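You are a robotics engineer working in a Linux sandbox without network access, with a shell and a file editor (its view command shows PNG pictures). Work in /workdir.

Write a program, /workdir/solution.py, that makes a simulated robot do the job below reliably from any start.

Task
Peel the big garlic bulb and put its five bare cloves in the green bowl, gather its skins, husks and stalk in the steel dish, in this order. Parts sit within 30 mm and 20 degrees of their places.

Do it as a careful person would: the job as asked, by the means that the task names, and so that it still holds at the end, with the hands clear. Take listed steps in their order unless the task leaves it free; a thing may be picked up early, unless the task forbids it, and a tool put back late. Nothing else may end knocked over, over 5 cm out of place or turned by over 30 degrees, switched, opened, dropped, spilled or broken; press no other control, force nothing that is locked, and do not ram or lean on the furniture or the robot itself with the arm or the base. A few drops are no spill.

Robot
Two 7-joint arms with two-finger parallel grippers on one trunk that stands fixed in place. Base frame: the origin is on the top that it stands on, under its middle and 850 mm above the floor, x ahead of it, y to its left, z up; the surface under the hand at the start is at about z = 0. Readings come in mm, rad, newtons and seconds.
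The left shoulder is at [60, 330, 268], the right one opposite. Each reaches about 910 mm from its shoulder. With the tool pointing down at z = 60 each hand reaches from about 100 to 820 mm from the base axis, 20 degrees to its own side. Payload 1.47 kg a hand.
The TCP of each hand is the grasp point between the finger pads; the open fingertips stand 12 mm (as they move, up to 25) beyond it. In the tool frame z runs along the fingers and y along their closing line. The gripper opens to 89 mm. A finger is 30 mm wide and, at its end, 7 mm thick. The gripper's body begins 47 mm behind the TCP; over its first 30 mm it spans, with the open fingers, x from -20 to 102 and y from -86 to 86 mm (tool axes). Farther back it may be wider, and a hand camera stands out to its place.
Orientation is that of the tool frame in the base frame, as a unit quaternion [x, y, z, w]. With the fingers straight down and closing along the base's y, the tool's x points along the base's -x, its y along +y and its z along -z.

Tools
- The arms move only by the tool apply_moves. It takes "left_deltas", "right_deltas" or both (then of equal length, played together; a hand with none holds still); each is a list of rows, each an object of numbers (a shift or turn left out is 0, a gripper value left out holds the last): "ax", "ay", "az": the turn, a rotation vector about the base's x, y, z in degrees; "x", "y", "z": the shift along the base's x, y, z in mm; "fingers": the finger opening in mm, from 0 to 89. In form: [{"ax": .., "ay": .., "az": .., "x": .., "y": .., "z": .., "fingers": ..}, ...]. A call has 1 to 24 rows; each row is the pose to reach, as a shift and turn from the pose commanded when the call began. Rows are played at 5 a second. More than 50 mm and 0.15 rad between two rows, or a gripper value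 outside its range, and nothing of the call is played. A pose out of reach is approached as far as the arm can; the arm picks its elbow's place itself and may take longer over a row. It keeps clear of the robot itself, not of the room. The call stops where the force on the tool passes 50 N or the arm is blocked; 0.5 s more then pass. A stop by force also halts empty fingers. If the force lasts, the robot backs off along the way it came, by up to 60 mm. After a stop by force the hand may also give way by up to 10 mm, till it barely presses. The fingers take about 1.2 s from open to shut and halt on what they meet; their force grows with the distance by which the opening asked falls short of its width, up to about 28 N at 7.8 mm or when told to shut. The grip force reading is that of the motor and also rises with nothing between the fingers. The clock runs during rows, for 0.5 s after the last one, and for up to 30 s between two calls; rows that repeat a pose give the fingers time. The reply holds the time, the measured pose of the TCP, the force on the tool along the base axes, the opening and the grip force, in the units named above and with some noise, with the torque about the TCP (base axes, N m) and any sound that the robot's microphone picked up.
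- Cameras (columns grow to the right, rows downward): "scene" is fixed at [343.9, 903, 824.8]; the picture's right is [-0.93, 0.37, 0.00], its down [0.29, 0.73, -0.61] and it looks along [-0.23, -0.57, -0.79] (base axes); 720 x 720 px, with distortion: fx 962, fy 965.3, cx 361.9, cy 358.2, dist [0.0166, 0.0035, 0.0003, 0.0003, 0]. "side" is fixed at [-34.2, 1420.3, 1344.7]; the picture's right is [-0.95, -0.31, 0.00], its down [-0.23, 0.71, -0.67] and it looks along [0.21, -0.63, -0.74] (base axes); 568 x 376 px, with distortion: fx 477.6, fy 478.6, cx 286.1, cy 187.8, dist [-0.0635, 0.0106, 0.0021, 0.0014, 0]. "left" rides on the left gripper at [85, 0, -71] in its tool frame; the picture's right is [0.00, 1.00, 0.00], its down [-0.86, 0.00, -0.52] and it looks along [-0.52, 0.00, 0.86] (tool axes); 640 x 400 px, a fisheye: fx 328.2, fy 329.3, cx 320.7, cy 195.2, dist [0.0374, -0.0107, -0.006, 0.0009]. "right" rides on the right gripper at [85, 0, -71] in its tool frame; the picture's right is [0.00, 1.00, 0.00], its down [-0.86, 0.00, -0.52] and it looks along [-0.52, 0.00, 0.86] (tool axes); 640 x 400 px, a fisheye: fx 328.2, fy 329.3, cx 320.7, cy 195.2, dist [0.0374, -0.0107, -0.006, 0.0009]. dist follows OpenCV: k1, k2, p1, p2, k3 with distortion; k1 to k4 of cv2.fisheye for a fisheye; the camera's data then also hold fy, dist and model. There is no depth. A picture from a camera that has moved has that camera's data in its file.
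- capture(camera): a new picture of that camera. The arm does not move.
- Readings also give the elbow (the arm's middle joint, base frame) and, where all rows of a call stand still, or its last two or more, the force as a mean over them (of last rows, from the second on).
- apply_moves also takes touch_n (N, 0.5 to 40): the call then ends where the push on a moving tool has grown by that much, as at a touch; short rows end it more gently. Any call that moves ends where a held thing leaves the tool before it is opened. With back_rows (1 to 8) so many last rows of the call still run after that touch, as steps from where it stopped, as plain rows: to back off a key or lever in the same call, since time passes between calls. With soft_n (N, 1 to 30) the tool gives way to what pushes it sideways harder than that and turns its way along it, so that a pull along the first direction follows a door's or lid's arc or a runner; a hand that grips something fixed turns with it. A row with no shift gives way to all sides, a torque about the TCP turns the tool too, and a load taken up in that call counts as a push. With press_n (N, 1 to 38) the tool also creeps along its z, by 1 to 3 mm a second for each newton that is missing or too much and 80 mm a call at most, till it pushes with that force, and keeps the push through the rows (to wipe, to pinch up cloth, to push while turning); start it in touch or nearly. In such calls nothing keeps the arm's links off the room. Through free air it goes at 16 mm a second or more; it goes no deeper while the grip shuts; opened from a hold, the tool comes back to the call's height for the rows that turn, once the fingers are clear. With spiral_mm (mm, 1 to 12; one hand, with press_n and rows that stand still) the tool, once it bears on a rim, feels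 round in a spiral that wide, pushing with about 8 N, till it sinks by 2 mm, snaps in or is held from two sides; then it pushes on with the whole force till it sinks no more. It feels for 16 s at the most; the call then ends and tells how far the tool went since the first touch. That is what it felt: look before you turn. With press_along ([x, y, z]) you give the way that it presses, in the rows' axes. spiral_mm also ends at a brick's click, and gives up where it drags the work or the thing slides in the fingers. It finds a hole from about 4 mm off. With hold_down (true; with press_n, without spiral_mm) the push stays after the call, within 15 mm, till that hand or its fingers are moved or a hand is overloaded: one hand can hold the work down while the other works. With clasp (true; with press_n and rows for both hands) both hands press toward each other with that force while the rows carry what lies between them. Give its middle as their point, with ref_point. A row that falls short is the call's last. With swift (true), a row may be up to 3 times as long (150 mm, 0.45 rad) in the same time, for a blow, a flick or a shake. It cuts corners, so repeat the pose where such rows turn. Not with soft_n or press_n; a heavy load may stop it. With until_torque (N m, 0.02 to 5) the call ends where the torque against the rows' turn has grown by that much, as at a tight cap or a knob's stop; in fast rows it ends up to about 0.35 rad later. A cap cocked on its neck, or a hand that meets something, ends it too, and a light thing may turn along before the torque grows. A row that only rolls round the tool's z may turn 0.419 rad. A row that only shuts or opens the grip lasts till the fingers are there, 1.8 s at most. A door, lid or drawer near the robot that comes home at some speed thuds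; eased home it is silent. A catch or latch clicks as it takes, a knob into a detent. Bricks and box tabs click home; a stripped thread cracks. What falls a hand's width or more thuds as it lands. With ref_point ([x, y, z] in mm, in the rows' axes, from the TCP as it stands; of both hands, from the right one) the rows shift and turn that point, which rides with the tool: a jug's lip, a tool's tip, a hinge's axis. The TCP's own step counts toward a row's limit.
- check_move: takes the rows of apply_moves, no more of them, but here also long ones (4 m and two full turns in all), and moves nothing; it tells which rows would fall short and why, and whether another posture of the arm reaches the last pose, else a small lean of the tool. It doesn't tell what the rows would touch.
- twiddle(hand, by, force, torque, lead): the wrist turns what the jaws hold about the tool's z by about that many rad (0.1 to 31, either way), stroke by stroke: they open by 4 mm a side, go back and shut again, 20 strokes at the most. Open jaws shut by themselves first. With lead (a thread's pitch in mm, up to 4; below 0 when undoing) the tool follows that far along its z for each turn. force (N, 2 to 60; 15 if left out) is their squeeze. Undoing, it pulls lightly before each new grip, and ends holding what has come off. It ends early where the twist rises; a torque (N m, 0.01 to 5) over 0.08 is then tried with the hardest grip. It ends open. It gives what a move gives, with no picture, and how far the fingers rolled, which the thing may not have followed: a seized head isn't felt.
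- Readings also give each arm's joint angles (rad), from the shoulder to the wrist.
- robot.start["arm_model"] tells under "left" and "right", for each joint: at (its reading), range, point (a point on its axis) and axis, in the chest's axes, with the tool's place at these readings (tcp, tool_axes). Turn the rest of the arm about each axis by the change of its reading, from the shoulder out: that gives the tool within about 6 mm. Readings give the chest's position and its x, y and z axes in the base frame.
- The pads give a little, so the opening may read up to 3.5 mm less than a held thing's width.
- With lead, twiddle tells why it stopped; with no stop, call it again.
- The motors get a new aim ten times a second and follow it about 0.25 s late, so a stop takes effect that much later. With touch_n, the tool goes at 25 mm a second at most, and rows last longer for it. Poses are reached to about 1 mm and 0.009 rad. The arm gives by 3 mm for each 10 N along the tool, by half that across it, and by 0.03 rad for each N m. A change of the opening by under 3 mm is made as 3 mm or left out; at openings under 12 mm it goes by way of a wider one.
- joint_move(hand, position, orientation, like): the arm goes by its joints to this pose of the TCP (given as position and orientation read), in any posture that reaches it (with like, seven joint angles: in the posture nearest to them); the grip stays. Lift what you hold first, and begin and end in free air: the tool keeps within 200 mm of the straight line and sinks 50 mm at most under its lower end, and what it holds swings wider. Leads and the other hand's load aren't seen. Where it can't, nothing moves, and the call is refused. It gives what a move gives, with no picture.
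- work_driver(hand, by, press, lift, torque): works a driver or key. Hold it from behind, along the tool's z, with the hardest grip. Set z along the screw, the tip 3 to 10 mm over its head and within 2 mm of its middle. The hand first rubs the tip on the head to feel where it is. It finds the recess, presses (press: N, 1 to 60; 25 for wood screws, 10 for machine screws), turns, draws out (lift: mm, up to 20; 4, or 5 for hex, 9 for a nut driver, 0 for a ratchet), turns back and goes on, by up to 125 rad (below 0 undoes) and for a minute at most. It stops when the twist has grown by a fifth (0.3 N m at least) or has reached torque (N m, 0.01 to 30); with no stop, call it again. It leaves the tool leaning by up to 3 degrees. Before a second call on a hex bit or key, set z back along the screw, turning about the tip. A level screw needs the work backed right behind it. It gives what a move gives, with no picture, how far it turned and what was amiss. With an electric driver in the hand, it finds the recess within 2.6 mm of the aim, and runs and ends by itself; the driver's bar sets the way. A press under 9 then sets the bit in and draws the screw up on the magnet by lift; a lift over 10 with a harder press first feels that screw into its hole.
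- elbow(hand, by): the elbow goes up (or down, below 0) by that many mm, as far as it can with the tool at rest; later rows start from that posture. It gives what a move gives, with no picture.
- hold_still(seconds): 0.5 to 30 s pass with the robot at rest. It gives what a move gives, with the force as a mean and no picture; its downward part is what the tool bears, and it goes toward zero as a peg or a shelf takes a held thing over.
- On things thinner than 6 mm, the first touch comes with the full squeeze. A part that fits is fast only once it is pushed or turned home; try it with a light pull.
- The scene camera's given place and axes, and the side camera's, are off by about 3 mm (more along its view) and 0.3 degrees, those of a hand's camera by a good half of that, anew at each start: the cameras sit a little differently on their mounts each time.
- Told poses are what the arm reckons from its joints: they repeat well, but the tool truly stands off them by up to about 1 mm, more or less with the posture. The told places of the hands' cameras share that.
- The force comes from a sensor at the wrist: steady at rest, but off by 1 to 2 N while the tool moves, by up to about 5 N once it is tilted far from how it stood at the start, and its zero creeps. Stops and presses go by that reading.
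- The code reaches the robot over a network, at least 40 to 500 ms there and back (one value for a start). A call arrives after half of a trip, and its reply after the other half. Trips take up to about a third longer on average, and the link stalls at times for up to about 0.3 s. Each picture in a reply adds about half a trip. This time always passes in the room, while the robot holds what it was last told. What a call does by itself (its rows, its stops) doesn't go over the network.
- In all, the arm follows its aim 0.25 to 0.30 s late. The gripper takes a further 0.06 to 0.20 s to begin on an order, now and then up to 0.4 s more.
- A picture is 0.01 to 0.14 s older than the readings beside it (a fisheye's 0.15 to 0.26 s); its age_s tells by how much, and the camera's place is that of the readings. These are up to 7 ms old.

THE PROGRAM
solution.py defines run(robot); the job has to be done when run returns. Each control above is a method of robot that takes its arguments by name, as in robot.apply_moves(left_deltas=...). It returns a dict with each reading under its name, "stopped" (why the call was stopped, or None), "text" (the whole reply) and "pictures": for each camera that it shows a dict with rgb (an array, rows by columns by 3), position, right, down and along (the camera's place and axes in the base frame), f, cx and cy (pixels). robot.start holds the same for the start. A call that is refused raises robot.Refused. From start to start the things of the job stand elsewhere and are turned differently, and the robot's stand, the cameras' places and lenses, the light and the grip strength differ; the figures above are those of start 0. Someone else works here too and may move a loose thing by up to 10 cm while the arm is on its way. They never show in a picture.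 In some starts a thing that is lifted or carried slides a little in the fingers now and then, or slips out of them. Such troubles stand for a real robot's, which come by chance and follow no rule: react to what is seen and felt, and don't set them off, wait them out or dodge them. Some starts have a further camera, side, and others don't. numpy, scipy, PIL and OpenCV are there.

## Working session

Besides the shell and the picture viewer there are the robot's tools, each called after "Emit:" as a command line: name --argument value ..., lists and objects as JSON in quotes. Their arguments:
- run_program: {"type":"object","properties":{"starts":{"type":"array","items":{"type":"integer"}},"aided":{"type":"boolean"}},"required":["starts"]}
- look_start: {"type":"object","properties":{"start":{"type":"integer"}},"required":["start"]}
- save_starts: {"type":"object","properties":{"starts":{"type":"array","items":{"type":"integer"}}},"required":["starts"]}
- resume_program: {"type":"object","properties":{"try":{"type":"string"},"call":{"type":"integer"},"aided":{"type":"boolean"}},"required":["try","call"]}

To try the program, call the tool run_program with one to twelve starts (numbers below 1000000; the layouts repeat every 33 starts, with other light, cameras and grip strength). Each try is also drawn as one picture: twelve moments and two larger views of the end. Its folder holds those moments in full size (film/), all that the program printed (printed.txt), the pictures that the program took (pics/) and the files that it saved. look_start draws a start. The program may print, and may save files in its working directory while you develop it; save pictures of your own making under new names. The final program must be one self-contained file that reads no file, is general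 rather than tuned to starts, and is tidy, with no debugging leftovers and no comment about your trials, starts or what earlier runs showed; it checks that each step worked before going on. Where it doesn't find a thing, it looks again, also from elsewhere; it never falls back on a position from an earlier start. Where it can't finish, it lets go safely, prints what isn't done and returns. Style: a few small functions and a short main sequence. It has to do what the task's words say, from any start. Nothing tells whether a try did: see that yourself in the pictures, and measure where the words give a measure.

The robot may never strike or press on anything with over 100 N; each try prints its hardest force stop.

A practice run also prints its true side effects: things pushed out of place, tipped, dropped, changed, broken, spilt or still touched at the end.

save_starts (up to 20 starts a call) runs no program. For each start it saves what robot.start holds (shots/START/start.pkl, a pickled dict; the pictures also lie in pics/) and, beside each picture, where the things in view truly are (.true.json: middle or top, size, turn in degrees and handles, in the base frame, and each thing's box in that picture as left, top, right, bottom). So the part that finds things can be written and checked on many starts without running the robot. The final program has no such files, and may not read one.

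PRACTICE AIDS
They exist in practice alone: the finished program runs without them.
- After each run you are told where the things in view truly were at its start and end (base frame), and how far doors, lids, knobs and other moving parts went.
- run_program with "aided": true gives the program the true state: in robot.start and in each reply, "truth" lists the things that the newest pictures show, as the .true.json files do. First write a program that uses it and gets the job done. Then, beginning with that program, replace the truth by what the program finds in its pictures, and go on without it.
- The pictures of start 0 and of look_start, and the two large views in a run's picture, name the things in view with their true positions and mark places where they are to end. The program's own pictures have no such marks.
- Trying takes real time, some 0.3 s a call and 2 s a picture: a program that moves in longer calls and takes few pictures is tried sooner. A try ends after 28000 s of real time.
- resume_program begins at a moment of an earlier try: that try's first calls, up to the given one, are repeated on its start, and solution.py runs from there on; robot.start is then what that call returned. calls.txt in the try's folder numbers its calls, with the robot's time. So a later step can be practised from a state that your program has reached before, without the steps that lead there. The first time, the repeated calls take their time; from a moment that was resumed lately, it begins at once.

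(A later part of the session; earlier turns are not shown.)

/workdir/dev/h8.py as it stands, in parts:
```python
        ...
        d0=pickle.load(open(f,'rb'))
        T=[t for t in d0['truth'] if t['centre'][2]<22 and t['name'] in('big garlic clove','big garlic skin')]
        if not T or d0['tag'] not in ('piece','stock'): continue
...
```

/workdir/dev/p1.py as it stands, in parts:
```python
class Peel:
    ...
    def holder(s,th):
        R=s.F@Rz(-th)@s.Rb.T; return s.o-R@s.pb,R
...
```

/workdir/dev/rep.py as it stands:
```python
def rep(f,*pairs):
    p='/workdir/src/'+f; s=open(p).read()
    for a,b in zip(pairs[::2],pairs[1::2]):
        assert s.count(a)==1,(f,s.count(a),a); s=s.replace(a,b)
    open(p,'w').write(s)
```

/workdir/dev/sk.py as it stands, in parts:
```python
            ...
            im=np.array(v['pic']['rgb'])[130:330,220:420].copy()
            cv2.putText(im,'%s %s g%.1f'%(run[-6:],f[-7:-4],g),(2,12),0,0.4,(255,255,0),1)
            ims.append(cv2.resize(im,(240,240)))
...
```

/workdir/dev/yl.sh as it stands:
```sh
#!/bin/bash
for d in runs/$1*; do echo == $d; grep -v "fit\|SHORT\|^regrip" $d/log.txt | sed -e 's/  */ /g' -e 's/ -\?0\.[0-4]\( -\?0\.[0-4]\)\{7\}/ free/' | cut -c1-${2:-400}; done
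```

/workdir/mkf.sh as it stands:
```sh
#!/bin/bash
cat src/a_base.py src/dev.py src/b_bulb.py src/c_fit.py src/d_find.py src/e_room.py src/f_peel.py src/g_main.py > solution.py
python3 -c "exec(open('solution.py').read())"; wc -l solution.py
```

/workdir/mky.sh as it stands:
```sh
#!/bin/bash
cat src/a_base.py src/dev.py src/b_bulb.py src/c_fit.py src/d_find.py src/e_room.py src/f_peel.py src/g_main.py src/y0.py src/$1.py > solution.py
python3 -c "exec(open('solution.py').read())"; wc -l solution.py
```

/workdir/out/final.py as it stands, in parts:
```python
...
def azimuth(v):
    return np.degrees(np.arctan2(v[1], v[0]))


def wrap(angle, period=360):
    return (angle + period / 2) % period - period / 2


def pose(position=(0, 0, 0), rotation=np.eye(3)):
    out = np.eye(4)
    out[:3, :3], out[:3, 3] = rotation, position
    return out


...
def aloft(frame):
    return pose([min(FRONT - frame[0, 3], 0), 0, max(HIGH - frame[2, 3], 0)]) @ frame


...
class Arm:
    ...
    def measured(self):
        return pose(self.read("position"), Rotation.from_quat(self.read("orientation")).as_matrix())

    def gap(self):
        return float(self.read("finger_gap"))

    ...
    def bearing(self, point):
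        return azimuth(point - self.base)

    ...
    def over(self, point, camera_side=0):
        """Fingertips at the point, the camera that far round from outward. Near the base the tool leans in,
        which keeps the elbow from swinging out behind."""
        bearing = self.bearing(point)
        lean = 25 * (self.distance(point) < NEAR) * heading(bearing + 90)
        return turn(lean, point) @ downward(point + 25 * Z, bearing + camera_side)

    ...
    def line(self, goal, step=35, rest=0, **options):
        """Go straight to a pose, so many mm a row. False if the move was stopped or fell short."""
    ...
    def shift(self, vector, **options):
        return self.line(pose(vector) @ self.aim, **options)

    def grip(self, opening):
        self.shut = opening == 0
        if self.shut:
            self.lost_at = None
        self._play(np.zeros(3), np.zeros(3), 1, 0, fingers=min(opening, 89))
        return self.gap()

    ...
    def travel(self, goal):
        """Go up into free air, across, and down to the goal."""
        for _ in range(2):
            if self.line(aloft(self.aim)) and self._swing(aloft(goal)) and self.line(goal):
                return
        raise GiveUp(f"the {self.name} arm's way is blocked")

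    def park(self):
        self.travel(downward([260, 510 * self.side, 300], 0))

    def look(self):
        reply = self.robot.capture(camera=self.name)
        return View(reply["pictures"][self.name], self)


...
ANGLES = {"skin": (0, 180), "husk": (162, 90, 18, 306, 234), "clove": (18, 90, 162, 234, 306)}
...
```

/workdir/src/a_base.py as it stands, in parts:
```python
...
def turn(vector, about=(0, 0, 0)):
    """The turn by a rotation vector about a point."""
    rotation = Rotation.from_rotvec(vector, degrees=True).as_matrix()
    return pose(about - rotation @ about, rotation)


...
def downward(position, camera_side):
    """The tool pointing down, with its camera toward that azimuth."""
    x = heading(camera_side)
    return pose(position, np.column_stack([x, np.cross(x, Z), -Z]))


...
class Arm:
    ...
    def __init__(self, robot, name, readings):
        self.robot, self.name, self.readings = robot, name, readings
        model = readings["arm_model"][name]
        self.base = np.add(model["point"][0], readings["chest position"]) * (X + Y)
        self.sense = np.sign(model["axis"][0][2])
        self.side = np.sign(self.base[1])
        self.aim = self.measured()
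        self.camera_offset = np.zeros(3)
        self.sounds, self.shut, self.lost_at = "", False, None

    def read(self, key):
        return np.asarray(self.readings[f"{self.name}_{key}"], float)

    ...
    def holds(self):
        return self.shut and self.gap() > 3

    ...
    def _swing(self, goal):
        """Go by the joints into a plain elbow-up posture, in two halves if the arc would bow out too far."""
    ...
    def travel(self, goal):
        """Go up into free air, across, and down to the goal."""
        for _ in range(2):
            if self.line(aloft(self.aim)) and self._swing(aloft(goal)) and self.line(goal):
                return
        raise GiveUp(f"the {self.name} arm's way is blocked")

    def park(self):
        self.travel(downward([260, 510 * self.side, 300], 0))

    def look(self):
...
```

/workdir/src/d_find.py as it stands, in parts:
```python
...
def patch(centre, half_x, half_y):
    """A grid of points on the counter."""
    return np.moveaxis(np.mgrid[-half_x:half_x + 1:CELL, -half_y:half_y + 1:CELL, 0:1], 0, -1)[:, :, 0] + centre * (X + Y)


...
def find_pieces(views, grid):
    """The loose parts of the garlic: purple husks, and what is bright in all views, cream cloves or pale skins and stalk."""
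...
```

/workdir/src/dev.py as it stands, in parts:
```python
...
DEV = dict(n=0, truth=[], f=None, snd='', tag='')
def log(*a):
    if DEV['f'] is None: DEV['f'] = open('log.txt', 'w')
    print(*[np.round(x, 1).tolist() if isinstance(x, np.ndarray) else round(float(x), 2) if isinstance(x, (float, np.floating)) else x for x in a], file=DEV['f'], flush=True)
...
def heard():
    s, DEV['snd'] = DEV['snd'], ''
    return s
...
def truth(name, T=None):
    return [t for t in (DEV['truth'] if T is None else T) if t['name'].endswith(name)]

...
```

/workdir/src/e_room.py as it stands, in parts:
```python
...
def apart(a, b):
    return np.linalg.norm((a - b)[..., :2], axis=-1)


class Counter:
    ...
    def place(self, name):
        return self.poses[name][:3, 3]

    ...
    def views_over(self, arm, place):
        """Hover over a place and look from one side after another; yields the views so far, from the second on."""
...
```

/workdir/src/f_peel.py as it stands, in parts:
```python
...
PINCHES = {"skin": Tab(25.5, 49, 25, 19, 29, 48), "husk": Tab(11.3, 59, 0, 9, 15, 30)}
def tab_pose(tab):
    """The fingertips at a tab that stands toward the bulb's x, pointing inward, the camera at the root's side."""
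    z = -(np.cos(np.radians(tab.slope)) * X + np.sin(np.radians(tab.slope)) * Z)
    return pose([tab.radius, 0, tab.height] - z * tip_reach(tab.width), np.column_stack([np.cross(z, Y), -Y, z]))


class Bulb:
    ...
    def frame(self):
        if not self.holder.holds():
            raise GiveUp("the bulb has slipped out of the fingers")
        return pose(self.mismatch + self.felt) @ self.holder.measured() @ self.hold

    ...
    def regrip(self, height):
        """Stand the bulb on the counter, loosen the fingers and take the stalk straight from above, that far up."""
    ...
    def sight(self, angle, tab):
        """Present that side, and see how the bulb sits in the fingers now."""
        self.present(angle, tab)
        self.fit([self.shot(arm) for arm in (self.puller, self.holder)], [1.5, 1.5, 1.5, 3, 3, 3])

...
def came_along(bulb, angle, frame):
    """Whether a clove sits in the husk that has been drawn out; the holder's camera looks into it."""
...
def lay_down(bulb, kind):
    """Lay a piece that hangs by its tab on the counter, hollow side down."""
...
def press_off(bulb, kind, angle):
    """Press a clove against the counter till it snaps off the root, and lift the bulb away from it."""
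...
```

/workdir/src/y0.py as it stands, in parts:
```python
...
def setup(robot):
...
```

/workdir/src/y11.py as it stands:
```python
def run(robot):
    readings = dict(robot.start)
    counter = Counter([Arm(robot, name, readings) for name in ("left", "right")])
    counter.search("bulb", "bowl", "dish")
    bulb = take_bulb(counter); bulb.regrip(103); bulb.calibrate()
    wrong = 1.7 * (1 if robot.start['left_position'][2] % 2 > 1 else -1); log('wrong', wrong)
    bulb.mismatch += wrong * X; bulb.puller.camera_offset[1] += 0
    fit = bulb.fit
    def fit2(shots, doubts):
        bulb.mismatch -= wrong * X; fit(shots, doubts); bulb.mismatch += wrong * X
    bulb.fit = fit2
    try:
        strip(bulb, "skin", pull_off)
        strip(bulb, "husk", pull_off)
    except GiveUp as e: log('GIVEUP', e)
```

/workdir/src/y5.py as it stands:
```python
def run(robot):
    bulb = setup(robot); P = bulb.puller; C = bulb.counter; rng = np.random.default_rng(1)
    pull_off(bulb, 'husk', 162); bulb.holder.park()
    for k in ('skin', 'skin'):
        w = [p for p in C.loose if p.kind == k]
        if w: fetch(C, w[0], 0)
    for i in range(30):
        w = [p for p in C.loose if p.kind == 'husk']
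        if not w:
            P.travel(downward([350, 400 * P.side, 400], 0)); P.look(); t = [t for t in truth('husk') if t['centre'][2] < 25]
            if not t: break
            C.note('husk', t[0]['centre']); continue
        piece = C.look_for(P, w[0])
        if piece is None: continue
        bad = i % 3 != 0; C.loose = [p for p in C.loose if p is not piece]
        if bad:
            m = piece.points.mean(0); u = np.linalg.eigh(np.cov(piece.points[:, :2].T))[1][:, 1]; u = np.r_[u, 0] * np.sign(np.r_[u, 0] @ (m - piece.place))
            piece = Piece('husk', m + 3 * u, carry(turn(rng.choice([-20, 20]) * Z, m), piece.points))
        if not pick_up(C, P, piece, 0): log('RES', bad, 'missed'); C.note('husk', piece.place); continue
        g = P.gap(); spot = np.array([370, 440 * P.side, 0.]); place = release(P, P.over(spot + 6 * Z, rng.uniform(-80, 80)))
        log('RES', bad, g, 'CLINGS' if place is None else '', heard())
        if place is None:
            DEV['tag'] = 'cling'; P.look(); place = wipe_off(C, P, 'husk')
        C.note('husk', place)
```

```bash
cd /workdir; echo husk lines; cat runs/09[0-9]*/log.txt runs/10[01]*/log.txt | grep -c "^husk.*cream"; grep "^husk.*cream 0.\(0[6-9]\|[1-9]\)" runs/0[789][0-9]*/log.txt runs/10*/log.txt | sed -e 's/  */ /g' -e 's/ -\?0\.[0-6]\( -\?0\.[0-6]\)\{7\}/ free/' | cut -c1-260; echo; grep -h "CLAMP" runs/09[0-9]*/log.txt runs/10[01]*/log.txt | sed -e 's/.*CLAMP//' | awk '{print $1}' | sort | uniq -c | sort -k2 | tr '\n' ' '; grep -h "CLAMP" runs/09[0-9]*/log.txt runs/10[01]*/log.txt | sed -e 's/.*\]//' -e 's/AGAIN.*//' | sort | uniq -c; grep -n "fit" runs/103_start1999/log.txt | head -1
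```

```text
husk lines
75
runs/085_start5/log.txt:husk 162 F <pop> cream 0.39 purple 0.08 h:21,233,311,85,H c:19,233,312^,85,H [ 0.1 -0.1 0. ] [ 0.2 -0. 0.1] [1.2 0. 0.2] [1.1 0. 0.4] D3.0/1.3 D4.9/1.4 D5.9/1.7 D7.7/2.3 D9.4/2.7 D9.4/2.5 D9.9/2.7 r0.9/0.7 False 
runs/085_start5/log.txt:husk 90 F <pop> cream 0.62 purple 0.02 h:157^,19^,229^,305^,H c:158^,20^,228^,H [-0.1 -0. -0. ] [0.1 0.1 0.1] [ 1.1 0.2 -0. ] [0.9 0.1 0.2] D2.8/0.3 D5.2/1.2 D7.1/1.1 D8.9/1.2 D11.0/2.2 D11.8/2.1 D11.9/3.8snap r0.1/1.0snap False <snap>
runs/085_start9/log.txt:husk 162 F <pop> cream 0.48 purple 0.14 h:227,29,313,92,H c:229,315,92,H [-0. 0.1 -0.4] [ 0.2 0.5 -0.6] [ 1.8 0.4 -1.6] [1.1 0.5 0.2] D3.4/0.9 D6.5/1.4 D7.8/1.5 D9.7/2.8 D10.4/2.2 D5.8/-1.1 D5.2/-1.2 r0.8/0.4 False <thud>
runs/085_start9/log.txt:husk 90 F <pop> cream 0.73 purple 0.17 h:18,230,309,H c:17,232,H [ 0. 0.1 -0.2] [ 0.4 0.7 -0.3] [ 1.6 0.6 -0.1] [ 1.4 0.2 -0.2] D3.0/0.6 D6.4/1.0 D8.2/1.9 D10.5/2.4 D12.2/2.5 D14.2/2.6 r0.1/0.3 False 
runs/085_start9/log.txt:husk 306 F <pop> cream 0.12 purple 0.30 h:225,90,H c:226,27,91,H True 
runs/085_start9/log.txt:husk 234 F <pop> cream 0.39 purple 0.31 h:93,H c:28,91,H [-0.3 0.4 -0.1] [-0.1 0.5 0.1] [1. 0.4 0.2] [ 0.5 0.1 -0.2] D3.0/0.6 D6.1/1.0 D7.3/1.4 D9.5/2.7 D11.2/2.6 D12.4/2.5 D8.5/-1.0 r0.6/-0.3 False 
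runs/086_start9/log.txt:husk 162 F <pop> cream 0.17 purple 0.09 h:229,28,314,90,H c:229,314^,90,H [0.5 0.2 0.1] [ 1.3 0.3 -0. ] [0.5 0.4 4.7] [0.5 0.4 1.5] CLAMP g22.5 [ 1.4 -0.1 1.7] <pop, pop, pop> [ 2. -0.5 -1.6 2.7 1.6 0.7 2. ] o False 
runs/086_start9/log.txt:husk 18 F <pop> cream 0.08 purple 0.51 h:316,H c:167,313,H [ 0.5 0.1 -0. ] [ 2.3 0.2 -0.8] [0.6 1.4 2.4] [ 1. 0.9 -0.7] CLAMP g26.9 [ 1. 0.3 -3.6] [ 2.2 -0.4 -1.8 2.6 1.4 0.8 2.1] o False 
runs/088_start24/log.txt:husk 90 F <pop> cream 0.83 purple 0.10 h:230,24,310,H c:155,312,H [ 0. -0.2 -0. ] [ 1.8 0.3 -1.2] [ 0.6 -0.1 4.1] [ 0.3 1. -0. ] CLAMP g30.5 [ 0.6 0.7 -3.8] <pop, snap, thud> o False 
runs/088_start9/log.txt:husk 162 F <pop> cream 0.48 purple 0.05 h:227^,29,313,90,H c:228,313^,92^,H [-0.1 -0.2 -0.2] [ 0.3 -0.2 -0.5] [-0.2 0.1 3.3] [ 0. -0.4 -0.1] CLAMP g30.0 [ 0.3 0. -0.4] <snap> o False 
runs/088_start9/log.txt:husk 90 F <pop> cream 0.73 purple 0.19 h:17^,235^,310^,H c:165^,16^,234^,306^,H [-0.2 0.1 -0.1] [ 1.4 -0. -0.1] [0.8 0.1 4.8] [ 0.4 -0.2 1.6] CLAMP g30.0 [-0.1 -0.5 -2.3] <snap> o False 
runs/095_start25658/log.txt:husk 306 | g8.8<pop> v-0.0 free cream 0.40 purple 0.22 [ 0.2 0.1 -0.2]<pop> [ 1.2 -0. -0.2] [ 0.2 -0. 4.5] [-0.3 0.3 2.7] B o CLAMP g29.9 [ 0.4 -0.1 -3.3] <snap, snap> o AGAIN up s0 h2 c5
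runs/103_start1999/log.txt:husk 90 | g8.4 v-0.2 free cream 0.20 purple 0.02 [ 0.4 -0.3 -0.2] [ 1. -0.7 0.4] [ 0.5 -0.4 0.9] [ 0.7 -0.3 -0.4] B o<thud> CLAMP g0.0 [0.3 0.3 0.1] <pop, pop, pop, thud><thud> o AGAIN up s0 h1 c4

      1 g28.4       1 g28.8       1 g28.9       1 g29.6       2 g29.7       1 g29.9       1 g30.0       1 g30.1       3 g30.3       5 g30.4       1 g30.7       6 g30.8       2 g30.9       1 g31.1       3 g31.2       1 g31.5       1 g31.6       1 g31.7      10   o 
      4   o<pop> 
      1  <pop, thud> o 
      1  <snap, snap> o 
     15  <snap> o 
      2  <snap> o<pop> 
4:   fit [1.1, -3.2, -0.4, -0.1, 0.5, 2.6, 0.0, 1.4, 6.9, -0.9, 0.1, 3.4, 1.4, -0.6, -0.2] 0.29
```

```bash
cd /workdir; cat > src/y12.py <<'E'
def pair(place):
    c = min(truth('big garlic clove') or [dict(centre=np.array([9e3,0,0]), yaw=0)], key=lambda t: apart(np.array(t['centre']), place)); h = min(truth('husk'), key=lambda t: apart(np.array(t['centre']), place))
    return np.array(c['centre']), np.array(h['centre']), 'c%s %d h%s %d' % (np.round(c['centre'] - place).astype(int).tolist(), c['yaw'], np.round(h['centre'] - place).astype(int).tolist(), h['yaw'])
def run(robot):
    bulb = setup(robot); counter = bulb.counter
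    bulb.regrip(90); bulb.sight(0, PINCHES["skin"])
    for angle in ANGLES['clove']:
        press_off(bulb, 'clove', angle); bulb.left['husk'].remove(angle)
    bulb.holder.park(); arm = bulb.puller
    k0 = int(robot.start['left_position'][2]) % 3
    for k, piece in enumerate([p for p in counter.loose if p.kind == 'clove']):
        DEV['tag'] = 'combo'
        for views in counter.views_over(arm, piece.place): break
        c, h, s = pair(piece.place)
        log('combo', k, s, [(p.kind, np.round(p.place - piece.place)[:2].tolist(), len(p.points) * 4) for p in find_pieces(views, patch(piece.place, 70, 70)) if apart(p.place, piece.place) < 35])
        if np.linalg.norm(c - h) > 16: continue
        for j in range(3):
            mode = (k + k0 + j) % 3; c, h, s = pair(piece.place)
            along = azimuth(h - c); heard()
            if mode == 2:
                arm.grip(0); goal = arm.over(c * (X + Y) + 2 * Z, wrap(along - arm.bearing(c), 180)); arm.travel(pose(35 * Z) @ goal)
                arm.line(goal, step=5, touch_n=15); t = 'press z%.0f' % (arm.measured()[2, 3] - 25)
            else:
                arm.grip(70 if mode else 45); goal = arm.over((h if mode else c) * (X + Y) + 1.5 * Z, wrap(along + 90 * mode - arm.bearing(c), 180)); arm.travel(pose(35 * Z) @ goal)
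                arm.line(goal, step=5, touch_n=3); t = '%s g%.1f' % (('across', 'length')[mode], arm.grip(0)); arm.shift(15 * Z, rest=1); t += heard() + ' o'; arm.grip(arm.gap() + 20)
            arm.shift(60 * Z); t += heard()
            arm.travel(aloft(arm.over(piece.place, 60) @ pose(-175 * Z))); arm.look(); c, h, s = pair(piece.place); log('   ', t, s)
            if 'pop' in t: break
E
./mky.sh y12
```

```text
1363 solution.py
```

Emit:
run_program --starts '[1989,1995]' --aided true

```text
start 1989: the program ran to its end; ended at 261 s after 162 calls; force stops 0; side effects: big garlic is still touched; picture: runs/104_start1989/film.png
truly, at the start (base frame, mm): bowl middle [217.0, -211.0, 34.0], turned -115.0 degrees; steel dish middle [254.0, 211.0, 30.0], turned 60.0 degrees; purple garlic husk middle [239.0, -25.0, 38.0], turned -78.0 degrees; purple garlic husk middle [245.0, -8.0, 38.0], turned -78.0 degrees; purple garlic husk middle [233.0, 6.0, 38.0], turned -78.0 degrees; purple garlic husk middle [212.0, -2.0, 38.0], turned -78.0 degrees; purple garlic husk middle [217.0, -27.0, 38.0], turned -78.0 degrees; big garlic skin middle [232.0, -27.0, 32.0], turned -78.0 degrees; big garlic skin middle [226.0, 4.0, 32.0], turned -78.0 degrees; big garlic stalk middle [229.0, -11.0, 52.0], turned -78.0 degrees; little garlic board middle [229.0, -11.0, 4.0], turned -78.0 degrees
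truly, at the end (base frame, mm): bowl middle [217.0, -211.0, 34.0], turned -115.0 degrees; big garlic clove middle [251.0, -524.0, 234.0], turned -144.0 degrees; big garlic clove middle [268.0, -522.0, 234.0], turned -144.0 degrees; big garlic clove middle [260.0, -492.0, 233.0], turned -144.0 degrees; steel dish middle [254.0, 211.0, 30.0], turned 60.0 degrees; purple garlic husk middle [291.0, 85.0, 8.0], turned 82.0 degrees; purple garlic husk middle [268.0, -523.0, 245.0], turned -143.0 degrees; purple garlic husk middle [276.0, -506.0, 247.0], turned -142.0 degrees; purple garlic husk middle [260.0, -490.0, 247.0], turned -141.0 degrees; purple garlic husk middle [240.0, -506.0, 245.0], turned -143.0 degrees; big garlic skin middle [402.0, 484.0, 15.0], turned -107.0 degrees; big garlic skin middle [368.0, 403.0, 15.0], turned 113.0 degrees; big garlic stalk middle [259.0, -510.0, 259.0], turned -144.0 degrees; little garlic board middle [229.0, -11.0, 4.0], turned -78.0 degrees

start 1995: the program crashed; ended at 216 s after 137 calls; force stops 0; side effects: big garlic is still touched; picture: runs/104_start1995/film.png
truly, at the start (base frame, mm): bowl middle [274.0, -206.0, 34.0], turned -96.0 degrees; steel dish middle [233.0, 200.0, 30.0], turned -108.0 degrees; purple garlic husk middle [180.0, -29.0, 38.0], turned -73.0 degrees; purple garlic husk middle [184.0, -11.0, 38.0], turned -73.0 degrees; purple garlic husk middle [171.0, 1.0, 38.0], turned -73.0 degrees; purple garlic husk middle [151.0, -8.0, 38.0], turned -73.0 degrees; purple garlic husk middle [158.0, -33.0, 38.0], turned -73.0 degrees; big garlic skin middle [173.0, -31.0, 32.0], turned -73.0 degrees; big garlic skin middle [164.0, -1.0, 32.0], turned -73.0 degrees;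 big garlic stalk middle [169.0, -16.0, 52.0], turned -73.0 degrees; little garlic board middle [169.0, -16.0, 4.0], turned -73.0 degrees
truly, at the end (base frame, mm): bowl middle [274.0, -206.0, 34.0], turned -96.0 degrees; big garlic clove middle [375.0, 98.0, 168.0], turned 8.0 degrees; big garlic clove middle [358.0, 101.0, 171.0], turned 8.0 degrees; big garlic clove middle [347.0, 94.0, 161.0], turned 8.0 degrees; big garlic clove middle [377.0, 85.0, 152.0], turned 8.0 degrees; steel dish middle [233.0, 200.0, 30.0], turned -108.0 degrees; purple garlic husk middle [375.0, 88.0, 177.0], turned 6.0 degrees; purple garlic husk middle [358.0, 93.0, 179.0], turned 8.0 degrees; purple garlic husk middle [345.0, 84.0, 170.0], turned 12.0 degrees; purple garlic husk middle [354.0, 73.0, 154.0], turned 8.0 degrees; purple garlic husk middle [378.0, 75.0, 159.0], turned 8.0 degrees; big garlic skin middle [400.0, 484.0, 15.0], turned -104.0 degrees; big garlic skin middle [369.0, 402.0, 15.0], turned 112.0 degrees; big garlic stalk middle [361.0, 72.0, 176.0], turned 8.0 degrees; little garlic board middle [169.0, -16.0, 4.0], turned -73.0 degrees; garlic bulb middle [262.0, 720.0, 27.0], turned -100.0 degrees
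Traceback (most recent call last):
  File "solution.py", line 1343, in run
    press_off(bulb, 'clove', angle); bulb.left['husk'].remove(angle)
    ~~~~~~~~~^^^^^^^^^^^^^^^^^^^^^^
  File "solution.py", line 1110, in press_off
    spot = tip_down(bulb, kind, angle, (24, 0, 19.5))
  File "solution.py", line 1098, in tip_down
    hand.travel(aloft(pose(spot + grasp[:3, 3]) @ lean @ downward(0 * Z, 0)))
    ~~~~~~~~~~~^^^^^^^^^^^^^^^^^^^^^^^^^^^^^^^^^^^^^^^^^^^^^^^^^^^^^^^^^^^^^^
  File "solution.py", line 231, in travel
    raise GiveUp(f"the {self.name} arm's way is blocked")
<run_path>.GiveUp: the right arm's way is blocked
```

```bash
cd /workdir; dev/yl.sh 104 230 | grep -v "^ locate\|^search\|^bulb\|^ lay.* True\|^skin"; grep SHORT runs/104*/log.txt | cut -c1-250
```

```text
== runs/104_start1989
clove 18 at [380. 130.] gap 14 touch 0.9 <pop> 165.7
clove 90 at [390. 70.] gap 10 touch 0.8 <thud><pop><snap> 178.2
clove 162 at [330. 50.] gap 14 touch 0.2 <pop> 191.4
clove 234 at [400. 10.] gap 14 touch 1.2 <pop> 206.9
clove 306 at [340. -10.] gap 13 touch 1.7 <pop><snap> 223.2
combo 0 c[-120, -622, 233] -144 h[-89, -45, 8] 82 []
combo 1 c[-130, -562, 233] -144 h[-99, 15, 8] 82 []
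combo 2 c[-70, -542, 233] -144 h[-39, 35, 8] 82 []
combo 3 c[-140, -502, 233] -144 h[-109, 75, 8] 82 []
combo 4 c[-80, -482, 233] -144 h[-49, 95, 8] 82 []
== runs/104_start1995
clove 18 at [380. 180.] gap 13 touch 2.8 <pop> 167.2
clove 90 at [390. 120.] gap 10 touch 1.2 <pop><snap> 181.2
clove 162 at [400. 240.] gap 13 touch 0.4 <pop> 196.2
clove 234 at [360. 70.] gap 11 touch 0.2 <pop><snap> 212.3
joint_move refused right [375.0, -20.0, 200.0] [0.0, 0.8, -0.6] [357.2, 48.4, 200.0] it found no way there; nothing moved
joint_move refused right [375.0, -20.0, 200.0] [0.0, 0.8, -0.6] [358.5, 41.2, 200.3] it found no way there; nothing moved
runs/104_start1995/log.txt:  SHORT right 214.9 63.38 [375.0, -20.0, 200.0] [1.3, -0.2, -0.6, 2.5, 1.4, 0.5, 3.1]
runs/104_start1995/log.txt:  SHORT right 215.8 63.33 [375.0, -20.0, 200.0] [1.2, -0.2, -0.5, 2.5, 1.4, 0.6, 3.1]
```

```bash
cd /workdir; cat > dev/p.py <<'E'
exec(open('/workdir/dev/rep.py').read())
rep('a_base.py',
'''        """Go up into free air, across, and down to the goal."""
        for _ in range(2):
            if self.line(aloft(self.aim)) and self._swing(aloft(goal)) and self.line(goal):
                return
''','''        """Go up into free air, across, and down to the goal; failing that, by way of the parking place."""
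        for stops in ([goal], [goal], [self.parking, goal]):
            if all(self.line(aloft(self.aim)) and self._swing(aloft(stop)) and self.line(stop) for stop in stops):
                return
''',
'''        self.travel(downward([260, 510 * self.side, 300], 0))
''','''        self.travel(self.parking)
''',
'''        self.aim = self.measured()
        self.camera_offset''','''        self.aim, self.parking = self.measured(), downward([260, 510 * self.side, 300], 0)
        self.camera_offset''')
rep('y12.py',
'''    bulb.regrip(90); bulb.sight(0, PINCHES["skin"])
    for angle in ANGLES['clove']:
        press_off(bulb, 'clove', angle); bulb.left['husk'].remove(angle)
''','''    tab = PINCHES['husk']; hand = bulb.puller
    for angle in ANGLES['husk'][:4]:
        bulb.sight(angle, tab); frame = bulb.frame() @ turn(angle * Z); hand.grip(0); t = ''
        here = frame @ pose([6, 0, 3]) @ tab_pose(tab); hand.line(here @ pose(-12 * Z))
        hand.grip(15); here = frame @ tab_pose(tab); hand.line(here, step=8, rest=1); hand.grip(0); t += 'g' + heard()
        if 'pop' in t:
            hand.line(frame @ pose(-3.5 * Z) @ tab_pose(tab), rest=1); t += ' B' + heard(); hand.line(here)
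        hand.line(frame @ pose([6, 0, 0]) @ tab_pose(tab), step=1); hand.line(frame @ pose([45, 0, 0]) @ tab_pose(tab), step=10); t += ' P' + heard()
        log(angle, t, came_along(bulb, angle, frame), hand.holds()); bulb.left['husk'].remove(angle); bulb.left['clove'].remove(angle); lay_down(bulb, 'husk')
''',"if p.kind == 'clove']","if p.kind == 'husk']")
E
python3 dev/p.py; ./mky.sh y12
```

```text
1369 solution.py
```

Emit:
run_program --starts '[1989,1995]' --aided true

```text
start 1989: the program ran to its end; ended at 299 s after 211 calls; force stops 0; side effects: big garlic is still touched; picture: runs/105_start1989/film.png
truly, at the start (base frame, mm): bowl middle [217.0, -211.0, 34.0], turned -115.0 degrees; steel dish middle [254.0, 211.0, 30.0], turned 60.0 degrees; purple garlic husk middle [239.0, -25.0, 38.0], turned -78.0 degrees; purple garlic husk middle [245.0, -8.0, 38.0], turned -78.0 degrees; purple garlic husk middle [233.0, 6.0, 38.0], turned -78.0 degrees; purple garlic husk middle [212.0, -2.0, 38.0], turned -78.0 degrees; purple garlic husk middle [217.0, -27.0, 38.0], turned -78.0 degrees; big garlic skin middle [232.0, -27.0, 32.0], turned -78.0 degrees; big garlic skin middle [226.0, 4.0, 32.0], turned -78.0 degrees; big garlic stalk middle [229.0, -11.0, 52.0], turned -78.0 degrees; little garlic board middle [229.0, -11.0, 4.0], turned -78.0 degrees
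truly, at the end (base frame, mm): bowl middle [217.0, -211.0, 34.0], turned -115.0 degrees; big garlic clove middle [339.0, -2.0, 10.0], turned 16.0 degrees; big garlic clove middle [417.0, 172.0, 8.0], turned -85.0 degrees; big garlic clove middle [352.0, 85.0, 10.0], turned 173.0 degrees; big garlic clove middle [271.0, -492.0, 223.0], turned -143.0 degrees; big garlic clove middle [252.0, -506.0, 220.0], turned -143.0 degrees; steel dish middle [254.0, 211.0, 30.0], turned 60.0 degrees; purple garlic husk middle [330.0, 6.0, 5.0], turned 16.0 degrees; purple garlic husk middle [406.0, 173.0, 10.0], turned -85.0 degrees; purple garlic husk middle [400.0, 330.0, 11.0], turned -49.0 degrees; purple garlic husk middle [269.0, -490.0, 234.0], turned -143.0 degrees; purple garlic husk middle [399.0, 102.0, 13.0], turned 105.0 degrees; big garlic skin middle [401.0, 483.0, 15.0], turned -107.0 degrees; big garlic skin middle [368.0, 403.0, 15.0], turned 113.0 degrees; big garlic stalk middle [265.0, -510.0, 248.0], turned -143.0 degrees; little garlic board middle [229.0, -11.0, 4.0], turned -78.0 degrees

start 1995: the program ran to its end; ended at 374 s after 255 calls; force stops 0; side effects: big garlic is still touched; picture: runs/105_start1995/film.png
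truly, at the start (base frame, mm): bowl middle [274.0, -206.0, 34.0], turned -96.0 degrees; steel dish middle [233.0, 200.0, 30.0], turned -108.0 degrees; purple garlic husk middle [180.0, -29.0, 38.0], turned -73.0 degrees; purple garlic husk middle [184.0, -11.0, 38.0], turned -73.0 degrees; purple garlic husk middle [171.0, 1.0, 38.0], turned -73.0 degrees; purple garlic husk middle [151.0, -8.0, 38.0], turned -73.0 degrees; purple garlic husk middle [158.0, -33.0, 38.0], turned -73.0 degrees; big garlic skin middle [173.0, -31.0, 32.0], turned -73.0 degrees; big garlic skin middle [164.0, -1.0, 32.0], turned -73.0 degrees; big garlic stalk middle [169.0, -16.0, 52.0], turned -73.0 degrees; little garlic board middle [169.0, -16.0, 4.0], turned -73.0 degrees
truly, at the end (base frame, mm): bowl middle [274.0, -206.0, 34.0], turned -96.0 degrees; big garlic clove middle [255.0, -524.0, 219.0], turned -144.0 degrees; big garlic clove middle [278.0, -506.0, 220.0], turned -144.0 degrees; big garlic clove middle [264.0, -492.0, 219.0], turned -144.0 degrees; big garlic clove middle [366.0, 88.0, 13.0], turned 57.0 degrees; steel dish middle [233.0, 200.0, 30.0], turned -108.0 degrees; purple garlic husk middle [399.0, 154.0, 11.0], turned -98.0 degrees; purple garlic husk middle [394.0, 221.0, 13.0], turned -106.0 degrees; purple garlic husk middle [398.0, 329.0, 11.0], turned -103.0 degrees; purple garlic husk middle [264.0, -490.0, 231.0], turned -144.0 degrees; purple garlic husk middle [356.0, 95.0, 15.0], turned 57.0 degrees; big garlic skin middle [401.0, 482.0, 15.0], turned -106.0 degrees; big garlic skin middle [367.0, 402.0, 15.0], turned 116.0 degrees; big garlic stalk middle [261.0, -510.0, 245.0], turned -144.0 degrees; little garlic board middle [169.0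, -16.0, 4.0], turned -73.0 degrees
```

```bash
cd /workdir; dev/yl.sh 105 230 | grep -v "^ locate\|^search\|^bulb\|^skin"
```

```text
== runs/105_start1989
 lay skin [400.0, 480.0] 20.0 True 48.5 76.5
 lay skin [370.0, 400.0] 20.0 True 46.6 114.9
162 g<pop> B P False True
 lay husk [400.0, 330.0] 19.58 True 28.7 147.8
90 g P<pop><pop, pop, thud, thud> True True
 lay husk [400.0, 160.0] 12.51 False 39.3 183.6
18 g P False False
306 g<pop> B P False True
 lay husk [400.0, 100.0] 11.59 True 28.9 238.4
combo 0 c[16, -153, 8] -79 h[0, 0, 11] -49 [('husk', [5.0, 12.0], 1032)]
combo 1 c[37, 6, 8] -79 h[25, 4, 10] -79 []
 across g22.5<pop> o<snap> c[38, 1, 8] -85 h[27, 2, 10] -85
combo 2 c[-8, -26, 9] 16 h[-17, -18, 5] 16 [('clove', [-5.0, -22.0], 456)]
 STOP left 287.2 stopped in row 2 (left hand): the held thing left the tool; the commanded pose is now the 
 length g44.7<pop> o c[-17, -18, 10] 16 h[-26, -10, 5] 16
combo 3 c[-48, -15, 10] 173 h[-1, 2, 13] 105 [('husk', [10.0, 5.0], 976)]
== runs/105_start1995
 lay skin [400.0, 480.0] 20.0 True 48.0 77.8
 lay skin [370.0, 400.0] 20.0 True 49.7 116.8
162 g<pop> B P False True
 lay husk [400.0, 330.0] 12.74 True 30.7 150.5
90 g P<pop> True True
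 lay husk [400.0, 220.0] 11.65 True 32.2 187.4
18 g<pop> B P False True
 lay husk [400.0, 150.0] 12.73 True 30.5 230.2
306 g<pop> B P<pop> True True
 lay husk [360.0, 90.0] 19.56 True 30.4 270.7
combo 0 c[8, -112, 10] -106 h[-2, -1, 11] -103 [('husk', [9.0, 3.0], 972)]
combo 1 c[8, -2, 10] -106 h[-3, 1, 12] -106 [('husk', [9.0, -2.0], 1036)]
 length g51.9 o c[5, -3, 10] -106 h[-6, 1, 12] -106
 press z20<pop><snap> c[5, -2, 10] -106 h[-6, 1, 13] -106
combo 2 c[5, 68, 10] -106 h[-1, 4, 11] -98 [('husk', [10.0, -2.0], 952)]
combo 3 c[9, -3, 13] 55 h[-1, 5, 14] 59 [('husk', [9.0, -3.0], 980)]
 across g29.9 o c[11, -4, 13] 57 h[0, 3, 15] 60
 length g52.4 o c[7, -2, 13] 57 h[-4, 5, 15] 59
 press z21 c[6, -2, 13] 57 h[-4, 5, 15] 57
```

```bash
cd /workdir; grep -B1 -A2 "CLAMP.*thud\|CLAMP.*o<pop>" runs/09[0-9]*/log.txt runs/10[01]*/log.txt | grep -v "fit\|^--\| lay " | sed -e 's/  */ /g' -e 's/ -\?0\.[0-6]\( -\?0\.[0-6]\)\{7\}/ free/' -e 's/runs.//' -e 's/.log.txt//' | cut -c1-200; for f in $(grep -l "CLAMP.*thud\|CLAMP.*o<pop>" runs/09[0-9]*/log.txt runs/10[01]*/log.txt); do grep -A4 "CLAMP.*thud\|CLAMP.*o<pop>" $f | grep "^husk" | grep -v CLAMP | head -1 | sed -e 's/  */ /g' -e 's/ -\?0\.[0-6]\( -\?0\.[0-6]\)\{7\}/ free/' | cut -c1-150; done
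```

```text
096_start995:husk 18 | g8.7 v-0.4 0.0 1.1 B o CLAMP g31.2 [-0.6 -0.6 -3.6] o<pop> AGAIN up s0 h3 c5
096_start995-husk 18 | g8.7 v0.1 0.1 1.3 B o CLAMP g30.3 [-0.7 -0.7 -3.2] <snap> o AGAIN up s0 h3 c5
096_start995:husk 18 | g8.7 v-0.3 1.0 B o CLAMP g31.2 [-1. -0.9 -3.5] o<pop> AGAIN up s0 h3 c5
096_start995-husk 18 | g8.7 v0.0 0.3 0.4 1.3 B o CLAMP g30.0 [-0.6 -0.5 -3.3] <snap> o AGAIN up s0 h3 c5
101_start1982:husk 18 | g8.7 v-0.1 0.1 0.2 1.8 B o CLAMP g31.5 [-0.5 -0. -1.1] o<pop> AGAIN up s0 h3 c4
101_start1982:husk 18 | g8.7 v0.5 -0.2 -0.1 0.6 1.4 B o CLAMP g30.4 [-0.6 0.4 -3.1] <snap> o<pop> AGAIN up s0 h3 c4
101_start1982-husk 18 | g8.7 v0.0 free cream 0.00 purple 0.71 True up s0 h3 c4
101_start1997:husk 18 | g9.0<pop> v-0.1 -0.1 0.2 1.9 B o CLAMP g30.8 [-1. -0.3 -2.7] <snap> o<pop> AGAIN up s0 h3 c5
101_start1997-husk 18 | g9.0 v0.1 -0.0 0.2 1.4 B o CLAMP g30.8 [-0.3 -1. -3.6] <snap> o AGAIN up s0 h3 c5
101_start2005:husk 18 | g8.8 v-0.6 0.1 1.4 B o CLAMP g30.4 [ 0.1 -0.1 0.9] o<pop> AGAIN up s0 h3 c5
101_start2005-husk 18 | g8.8 v-0.0 free cream 0.00 purple 0.79 True up s0 h3 c4
101_start2005:husk 306 | g8.8 v-0.3 0.1 1.1 B o CLAMP g30.4 [-0.2 0. -0.5] <pop, thud> o AGAIN up s0 h1 c5
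101_start2005-husk 306 | g8.8<pop> v0.3 free cream 0.00 purple 0.76 True up s0 h1 c5
husk 18 | g8.7 v0.0 free cream 0.00 purple 0.71 True up s0 h3 c4
husk 18 | g9.0<pop> v-0.0 free cream 0.00 purple 0.77 True up s0 h3 c5
husk 18 | g8.8 v-0.0 free cream 0.00 purple 0.79 True up s0 h3 c4
```

```bash
cd /workdir; ./mkf.sh
```

```text
1303 solution.py
```

Emit:
run_program --starts '[3300,3308,3314,3319,3322,3326]' --aided true

```text
start 3300: the program ran to its end; ended at 1579 s after 840 calls; force stops 0; side effects: none; picture: runs/106_start3300/film.png
truly, at the start (base frame, mm): bowl middle [256.0, 72.0, 34.0], turned -173.0 degrees; steel dish middle [186.0, 521.0, 30.0], turned -138.0 degrees; purple garlic husk middle [192.0, 251.0, 38.0], turned -82.0 degrees; purple garlic husk middle [199.0, 268.0, 38.0], turned -82.0 degrees; purple garlic husk middle [187.0, 282.0, 38.0], turned -82.0 degrees; purple garlic husk middle [166.0, 276.0, 38.0], turned -82.0 degrees; purple garlic husk middle [170.0, 251.0, 38.0], turned -82.0 degrees; big garlic skin middle [185.0, 250.0, 32.0], turned -82.0 degrees; big garlic skin middle [180.0, 281.0, 32.0], turned -82.0 degrees; big garlic stalk middle [183.0, 266.0, 52.0], turned -82.0 degrees; little garlic board middle [183.0, 266.0, 4.0], turned -82.0 degrees
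truly, at the end (base frame, mm): bowl middle [256.0, 72.0, 34.0], turned -173.0 degrees; big garlic clove middle [263.0, 90.0, 15.0], turned -148.0 degrees; big garlic clove middle [395.0, 64.0, 10.0], turned 2.0 degrees; big garlic clove middle [226.0, 82.0, 13.0], turned 1.0 degrees; big garlic clove middle [255.0, 57.0, 14.0], turned -24.0 degrees; big garlic clove middle [242.0, 78.0, 13.0], turned 126.0 degrees; steel dish middle [186.0, 521.0, 30.0], turned -138.0 degrees; purple garlic husk middle [117.0, 493.0, 12.0], turned 165.0 degrees; purple garlic husk middle [164.0, 544.0, 13.0], turned 6.0 degrees; purple garlic husk middle [213.0, 482.0, 15.0], turned -28.0 degrees; purple garlic husk middle [178.0, 574.0, 14.0], turned -32.0 degrees; purple garlic husk middle [233.0, 529.0, 33.0], turned -46.0 degrees; big garlic skin middle [160.0, 484.0, 18.0], turned -9.0 degrees; big garlic skin middle [222.0, 530.0, 19.0], turned 147.0 degrees; big garlic stalk middle [191.0, 504.0, 11.0], turned 179.0 degrees; mortar middle [248.0, -612.0, 45.0], turned -90.0 degrees
Not known to be in the bowl: 1 clove(s).

start 3308: the program ran to its end; ended at 66 s after 28 calls; force stops 0; side effects: none; picture: runs/106_start3308/film.png
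truly, at the start (base frame, mm): bowl middle [209.0, -46.0, 34.0], turned 132.0 degrees; steel dish middle [241.0, 502.0, 30.0], turned -116.0 degrees; purple garlic husk middle [206.0, 168.0, 38.0], turned -95.0 degrees; purple garlic husk middle [216.0, 183.0, 38.0], turned -95.0 degrees; purple garlic husk middle [208.0, 200.0, 38.0], turned -95.0 degrees; purple garlic husk middle [186.0, 198.0, 38.0], turned -95.0 degrees; purple garlic husk middle [184.0, 173.0, 38.0], turned -95.0 degrees; big garlic skin middle [199.0, 169.0, 32.0], turned -95.0 degrees; big garlic skin middle [201.0, 200.0, 32.0], turned -95.0 degrees; big garlic stalk middle [200.0, 184.0, 52.0], turned -95.0 degrees; little garlic board middle [200.0, 184.0, 4.0], turned -95.0 degrees
truly, at the end (base frame, mm): bowl middle [209.0, -46.0, 34.0], turned 132.0 degrees; steel dish middle [241.0, 502.0, 30.0], turned -116.0 degrees; purple garlic husk middle [206.0, 168.0, 38.0], turned -95.0 degrees; purple garlic husk middle [216.0, 183.0, 38.0], turned -95.0 degrees; purple garlic husk middle [208.0, 200.0, 38.0], turned -95.0 degrees; purple garlic husk middle [186.0, 198.0, 38.0], turned -95.0 degrees; purple garlic husk middle [184.0, 173.0, 38.0], turned -95.0 degrees; big garlic skin middle [199.0, 169.0, 32.0], turned -95.0 degrees; big garlic skin middle [201.0, 200.0, 32.0], turned -95.0 degrees; big garlic stalk middle [200.0, 184.0, 52.0], turned -95.0 degrees; mortar middle [248.0, -712.0, 45.0], turned -90.0 degrees; ramekin middle [0.0, -660.0, 23.0], turned -90.0 degrees; little garlic board middle [200.0, 184.0, 4.0], turned -95.0 degrees
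Not done: the right arm's way is blocked.
Not known to be in the bowl: 5 clove(s).
Not known to be in the dish: 2 skin(s).
Not known to be in the dish: 5 husk(s).
Not known to be in the dish: 1 stalk(s).

start 3314: the program ran to its end; ended at 1514 s after 895 calls; force stops 0; side effects: none; picture: runs/106_start3314/film.png
truly, at the start (base frame, mm): bowl middle [166.0, 16.0, 34.0], turned -131.0 degrees; steel dish middle [247.0, 441.0, 30.0], turned -159.0 degrees; purple garlic husk middle [173.0, 208.0, 38.0], turned -90.0 degrees; purple garlic husk middle [182.0, 224.0, 38.0], turned -90.0 degrees; purple garlic husk middle [173.0, 240.0, 38.0], turned -90.0 degrees; purple garlic husk middle [151.0, 237.0, 38.0], turned -90.0 degrees; purple garlic husk middle [151.0, 211.0, 38.0], turned -90.0 degrees; big garlic skin middle [166.0, 208.0, 32.0], turned -90.0 degrees; big garlic skin middle [166.0, 240.0, 32.0], turned -90.0 degrees; big garlic stalk middle [166.0, 224.0, 52.0], turned -90.0 degrees; little garlic board middle [166.0, 224.0, 4.0], turned -90.0 degrees
truly, at the end (base frame, mm): bowl middle [166.0, 16.0, 34.0], turned -131.0 degrees; big garlic clove middle [183.0, 16.0, 15.0], turned -168.0 degrees; big garlic clove middle [146.0, 16.0, 15.0], turned 110.0 degrees; big garlic clove middle [173.0, -10.0, 15.0], turned -104.0 degrees; big garlic clove middle [159.0, 32.0, 14.0], turned -23.0 degrees; big garlic clove middle [166.0, 6.0, 15.0], turned 164.0 degrees; steel dish middle [247.0, 441.0, 30.0], turned -159.0 degrees; purple garlic husk middle [166.0, 449.0, 12.0], turned 169.0 degrees; purple garlic husk middle [222.0, 480.0, 13.0], turned 149.0 degrees; purple garlic husk middle [264.0, 392.0,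 15.0], turned -74.0 degrees; purple garlic husk middle [277.0, 482.0, 23.0], turned -76.0 degrees; purple garlic husk middle [283.0, 416.0, 16.0], turned 102.0 degrees; big garlic skin middle [192.0, 450.0, 17.0], turned 109.0 degrees; big garlic skin middle [258.0, 460.0, 19.0], turned -59.0 degrees; big garlic stalk middle [241.0, 418.0, 11.0], turned -62.0 degrees; mortar middle [248.0, -712.0, 45.0], turned -90.0 degrees

start 3319: the program ran to its end; ended at 1531 s after 1016 calls; force stops 0; side effects: none; picture: runs/106_start3319/film.png
truly, at the start (base frame, mm): bowl middle [341.0, 126.0, 34.0], turned -14.0 degrees; steel dish middle [118.0, 529.0, 30.0], turned -118.0 degrees; purple garlic husk middle [227.0, 297.0, 38.0], turned -95.0 degrees; purple garlic husk middle [238.0, 312.0, 38.0], turned -95.0 degrees; purple garlic husk middle [230.0, 328.0, 38.0], turned -95.0 degrees; purple garlic husk middle [208.0, 328.0, 38.0], turned -96.0 degrees; purple garlic husk middle [206.0, 302.0, 38.0], turned -96.0 degrees; big garlic skin middle [220.0, 298.0, 32.0], turned -96.0 degrees; big garlic skin middle [223.0, 329.0, 32.0], turned -96.0 degrees; big garlic stalk middle [222.0, 313.0, 52.0], turned -96.0 degrees
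truly, at the end (base frame, mm): bowl middle [341.0, 126.0, 34.0], turned -14.0 degrees; big garlic clove middle [340.0, 124.0, 12.0], turned -138.0 degrees; big garlic clove middle [314.0, 131.0, 11.0], turned 18.0 degrees; big garlic clove middle [354.0, 111.0, 15.0], turned -40.0 degrees; big garlic clove middle [330.0, 97.0, 15.0], turned 41.0 degrees; big garlic clove middle [331.0, 152.0, 15.0], turned 53.0 degrees; steel dish middle [118.0, 529.0, 30.0], turned -118.0 degrees; purple garlic husk middle [85.0, 524.0, 23.0], turned 146.0 degrees; purple garlic husk middle [134.0, 576.0, 10.0], turned -99.0 degrees; purple garlic husk middle [158.0, 502.0, 15.0], turned 120.0 degrees; purple garlic husk middle [164.0, 547.0, 16.0], turned 154.0 degrees; purple garlic husk middle [77.0, 584.0, 7.0], turned -38.0 degrees; big garlic skin middle [79.0, 494.0, 19.0], turned 154.0 degrees; big garlic skin middle [114.0, 534.0, 19.0], turned -2.0 degrees; big garlic stalk middle [334.0, 277.0, 7.0], turned 159.0 degrees; mortar middle [248.0, -612.0, 45.0], turned -90.0 degrees
Not done: the right arm's way is blocked.
Not known to be in the dish: 1 stalk(s).

start 3322: the program ran to its end; ended at 74 s after 29 calls; force stops 0; side effects: none; picture: runs/106_start3322/film.png
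truly, at the start (base frame, mm): bowl middle [191.0, -39.0, 34.0], turned -167.0 degrees; big garlic clove middle [238.0, 201.0, 26.0], turned -119.0 degrees; steel dish middle [272.0, 490.0, 30.0], turned -128.0 degrees; purple garlic husk middle [224.0, 174.0, 38.0], turned -119.0 degrees; purple garlic husk middle [240.0, 183.0, 38.0], turned -119.0 degrees; purple garlic husk middle [239.0, 201.0, 38.0], turned -119.0 degrees; purple garlic husk middle [219.0, 209.0, 38.0], turned -119.0 degrees; purple garlic husk middle [206.0, 187.0, 38.0], turned -119.0 degrees; big garlic skin middle [218.0, 177.0, 32.0], turned -119.0 degrees; big garlic skin middle [233.0, 205.0, 32.0], turned -119.0 degrees; big garlic stalk middle [226.0, 191.0, 52.0], turned -119.0 degrees; little garlic board middle [226.0, 191.0, 4.0], turned -119.0 degrees
truly, at the end (base frame, mm): bowl middle [191.0, -39.0, 34.0], turned -167.0 degrees; steel dish middle [272.0, 490.0, 30.0], turned -128.0 degrees; purple garlic husk middle [224.0, 174.0, 38.0], turned -119.0 degrees; purple garlic husk middle [240.0, 183.0, 38.0], turned -119.0 degrees; purple garlic husk middle [239.0, 201.0, 38.0], turned -119.0 degrees; purple garlic husk middle [219.0, 209.0, 38.0], turned -119.0 degrees; purple garlic husk middle [206.0, 187.0, 38.0], turned -119.0 degrees; big garlic skin middle [218.0, 177.0, 32.0], turned -119.0 degrees; big garlic skin middle [233.0, 205.0, 32.0], turned -119.0 degrees; big garlic stalk middle [226.0, 191.0, 52.0], turned -119.0 degrees; mortar middle [248.0, -712.0, 45.0], turned -90.0 degrees; ramekin middle [0.0, -660.0, 23.0], turned -90.0 degrees; little garlic board middle [226.0, 191.0, 4.0], turned -119.0 degrees
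Not done: the right arm's way is blocked.
Not known to be in the bowl: 5 clove(s).
Not known to be in the dish: 2 skin(s).
Not known to be in the dish: 5 husk(s).
Not known to be in the dish: 1 stalk(s).

start 3326: the program ran to its end; ended at 62 s after 28 calls; force stops 0; side effects: none; picture: runs/106_start3326/film.png
truly, at the start (base frame, mm): bowl middle [207.0, -108.0, 34.0], turned -146.0 degrees; steel dish middle [253.0, 428.0, 30.0], turned -132.0 degrees; purple garlic husk middle [223.0, 174.0, 38.0], turned -108.0 degrees; purple garlic husk middle [237.0, 186.0, 38.0], turned -108.0 degrees; purple garlic husk middle [233.0, 204.0, 38.0], turned -108.0 degrees; purple garlic husk middle [211.0, 208.0, 38.0], turned -108.0 degrees; purple garlic husk middle [203.0, 184.0, 38.0], turned -108.0 degrees; big garlic skin middle [217.0, 176.0, 32.0], turned -108.0 degrees; big garlic skin middle [226.0, 206.0, 32.0], turned -108.0 degrees; big garlic stalk middle [221.0, 191.0, 52.0], turned -108.0 degrees; little garlic board middle [221.0, 191.0, 4.0], turned -108.0 degrees
truly, at the end (base frame, mm): bowl middle [207.0, -108.0, 34.0], turned -146.0 degrees; steel dish middle [253.0, 428.0, 30.0], turned -132.0 degrees; purple garlic husk middle [223.0, 174.0, 38.0], turned -108.0 degrees; purple garlic husk middle [237.0, 186.0, 38.0], turned -108.0 degrees; purple garlic husk middle [233.0, 204.0, 38.0], turned -108.0 degrees; purple garlic husk middle [211.0, 208.0, 38.0], turned -108.0 degrees; purple garlic husk middle [203.0, 184.0, 38.0], turned -108.0 degrees; big garlic skin middle [217.0, 176.0, 32.0], turned -108.0 degrees; big garlic skin middle [226.0, 206.0, 32.0], turned -108.0 degrees; big garlic stalk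 middle [221.0, 191.0, 52.0], turned -108.0 degrees; mortar middle [248.0, -712.0, 45.0], turned -90.0 degrees; ramekin middle [0.0, -660.0, 23.0], turned -90.0 degrees; little garlic board middle [221.0, 191.0, 4.0], turned -108.0 degrees
Not done: the right arm's way is blocked.
Not known to be in the bowl: 5 clove(s).
Not known to be in the dish: 2 skin(s).
Not known to be in the dish: 5 husk(s).
Not known to be in the dish: 1 stalk(s).
```

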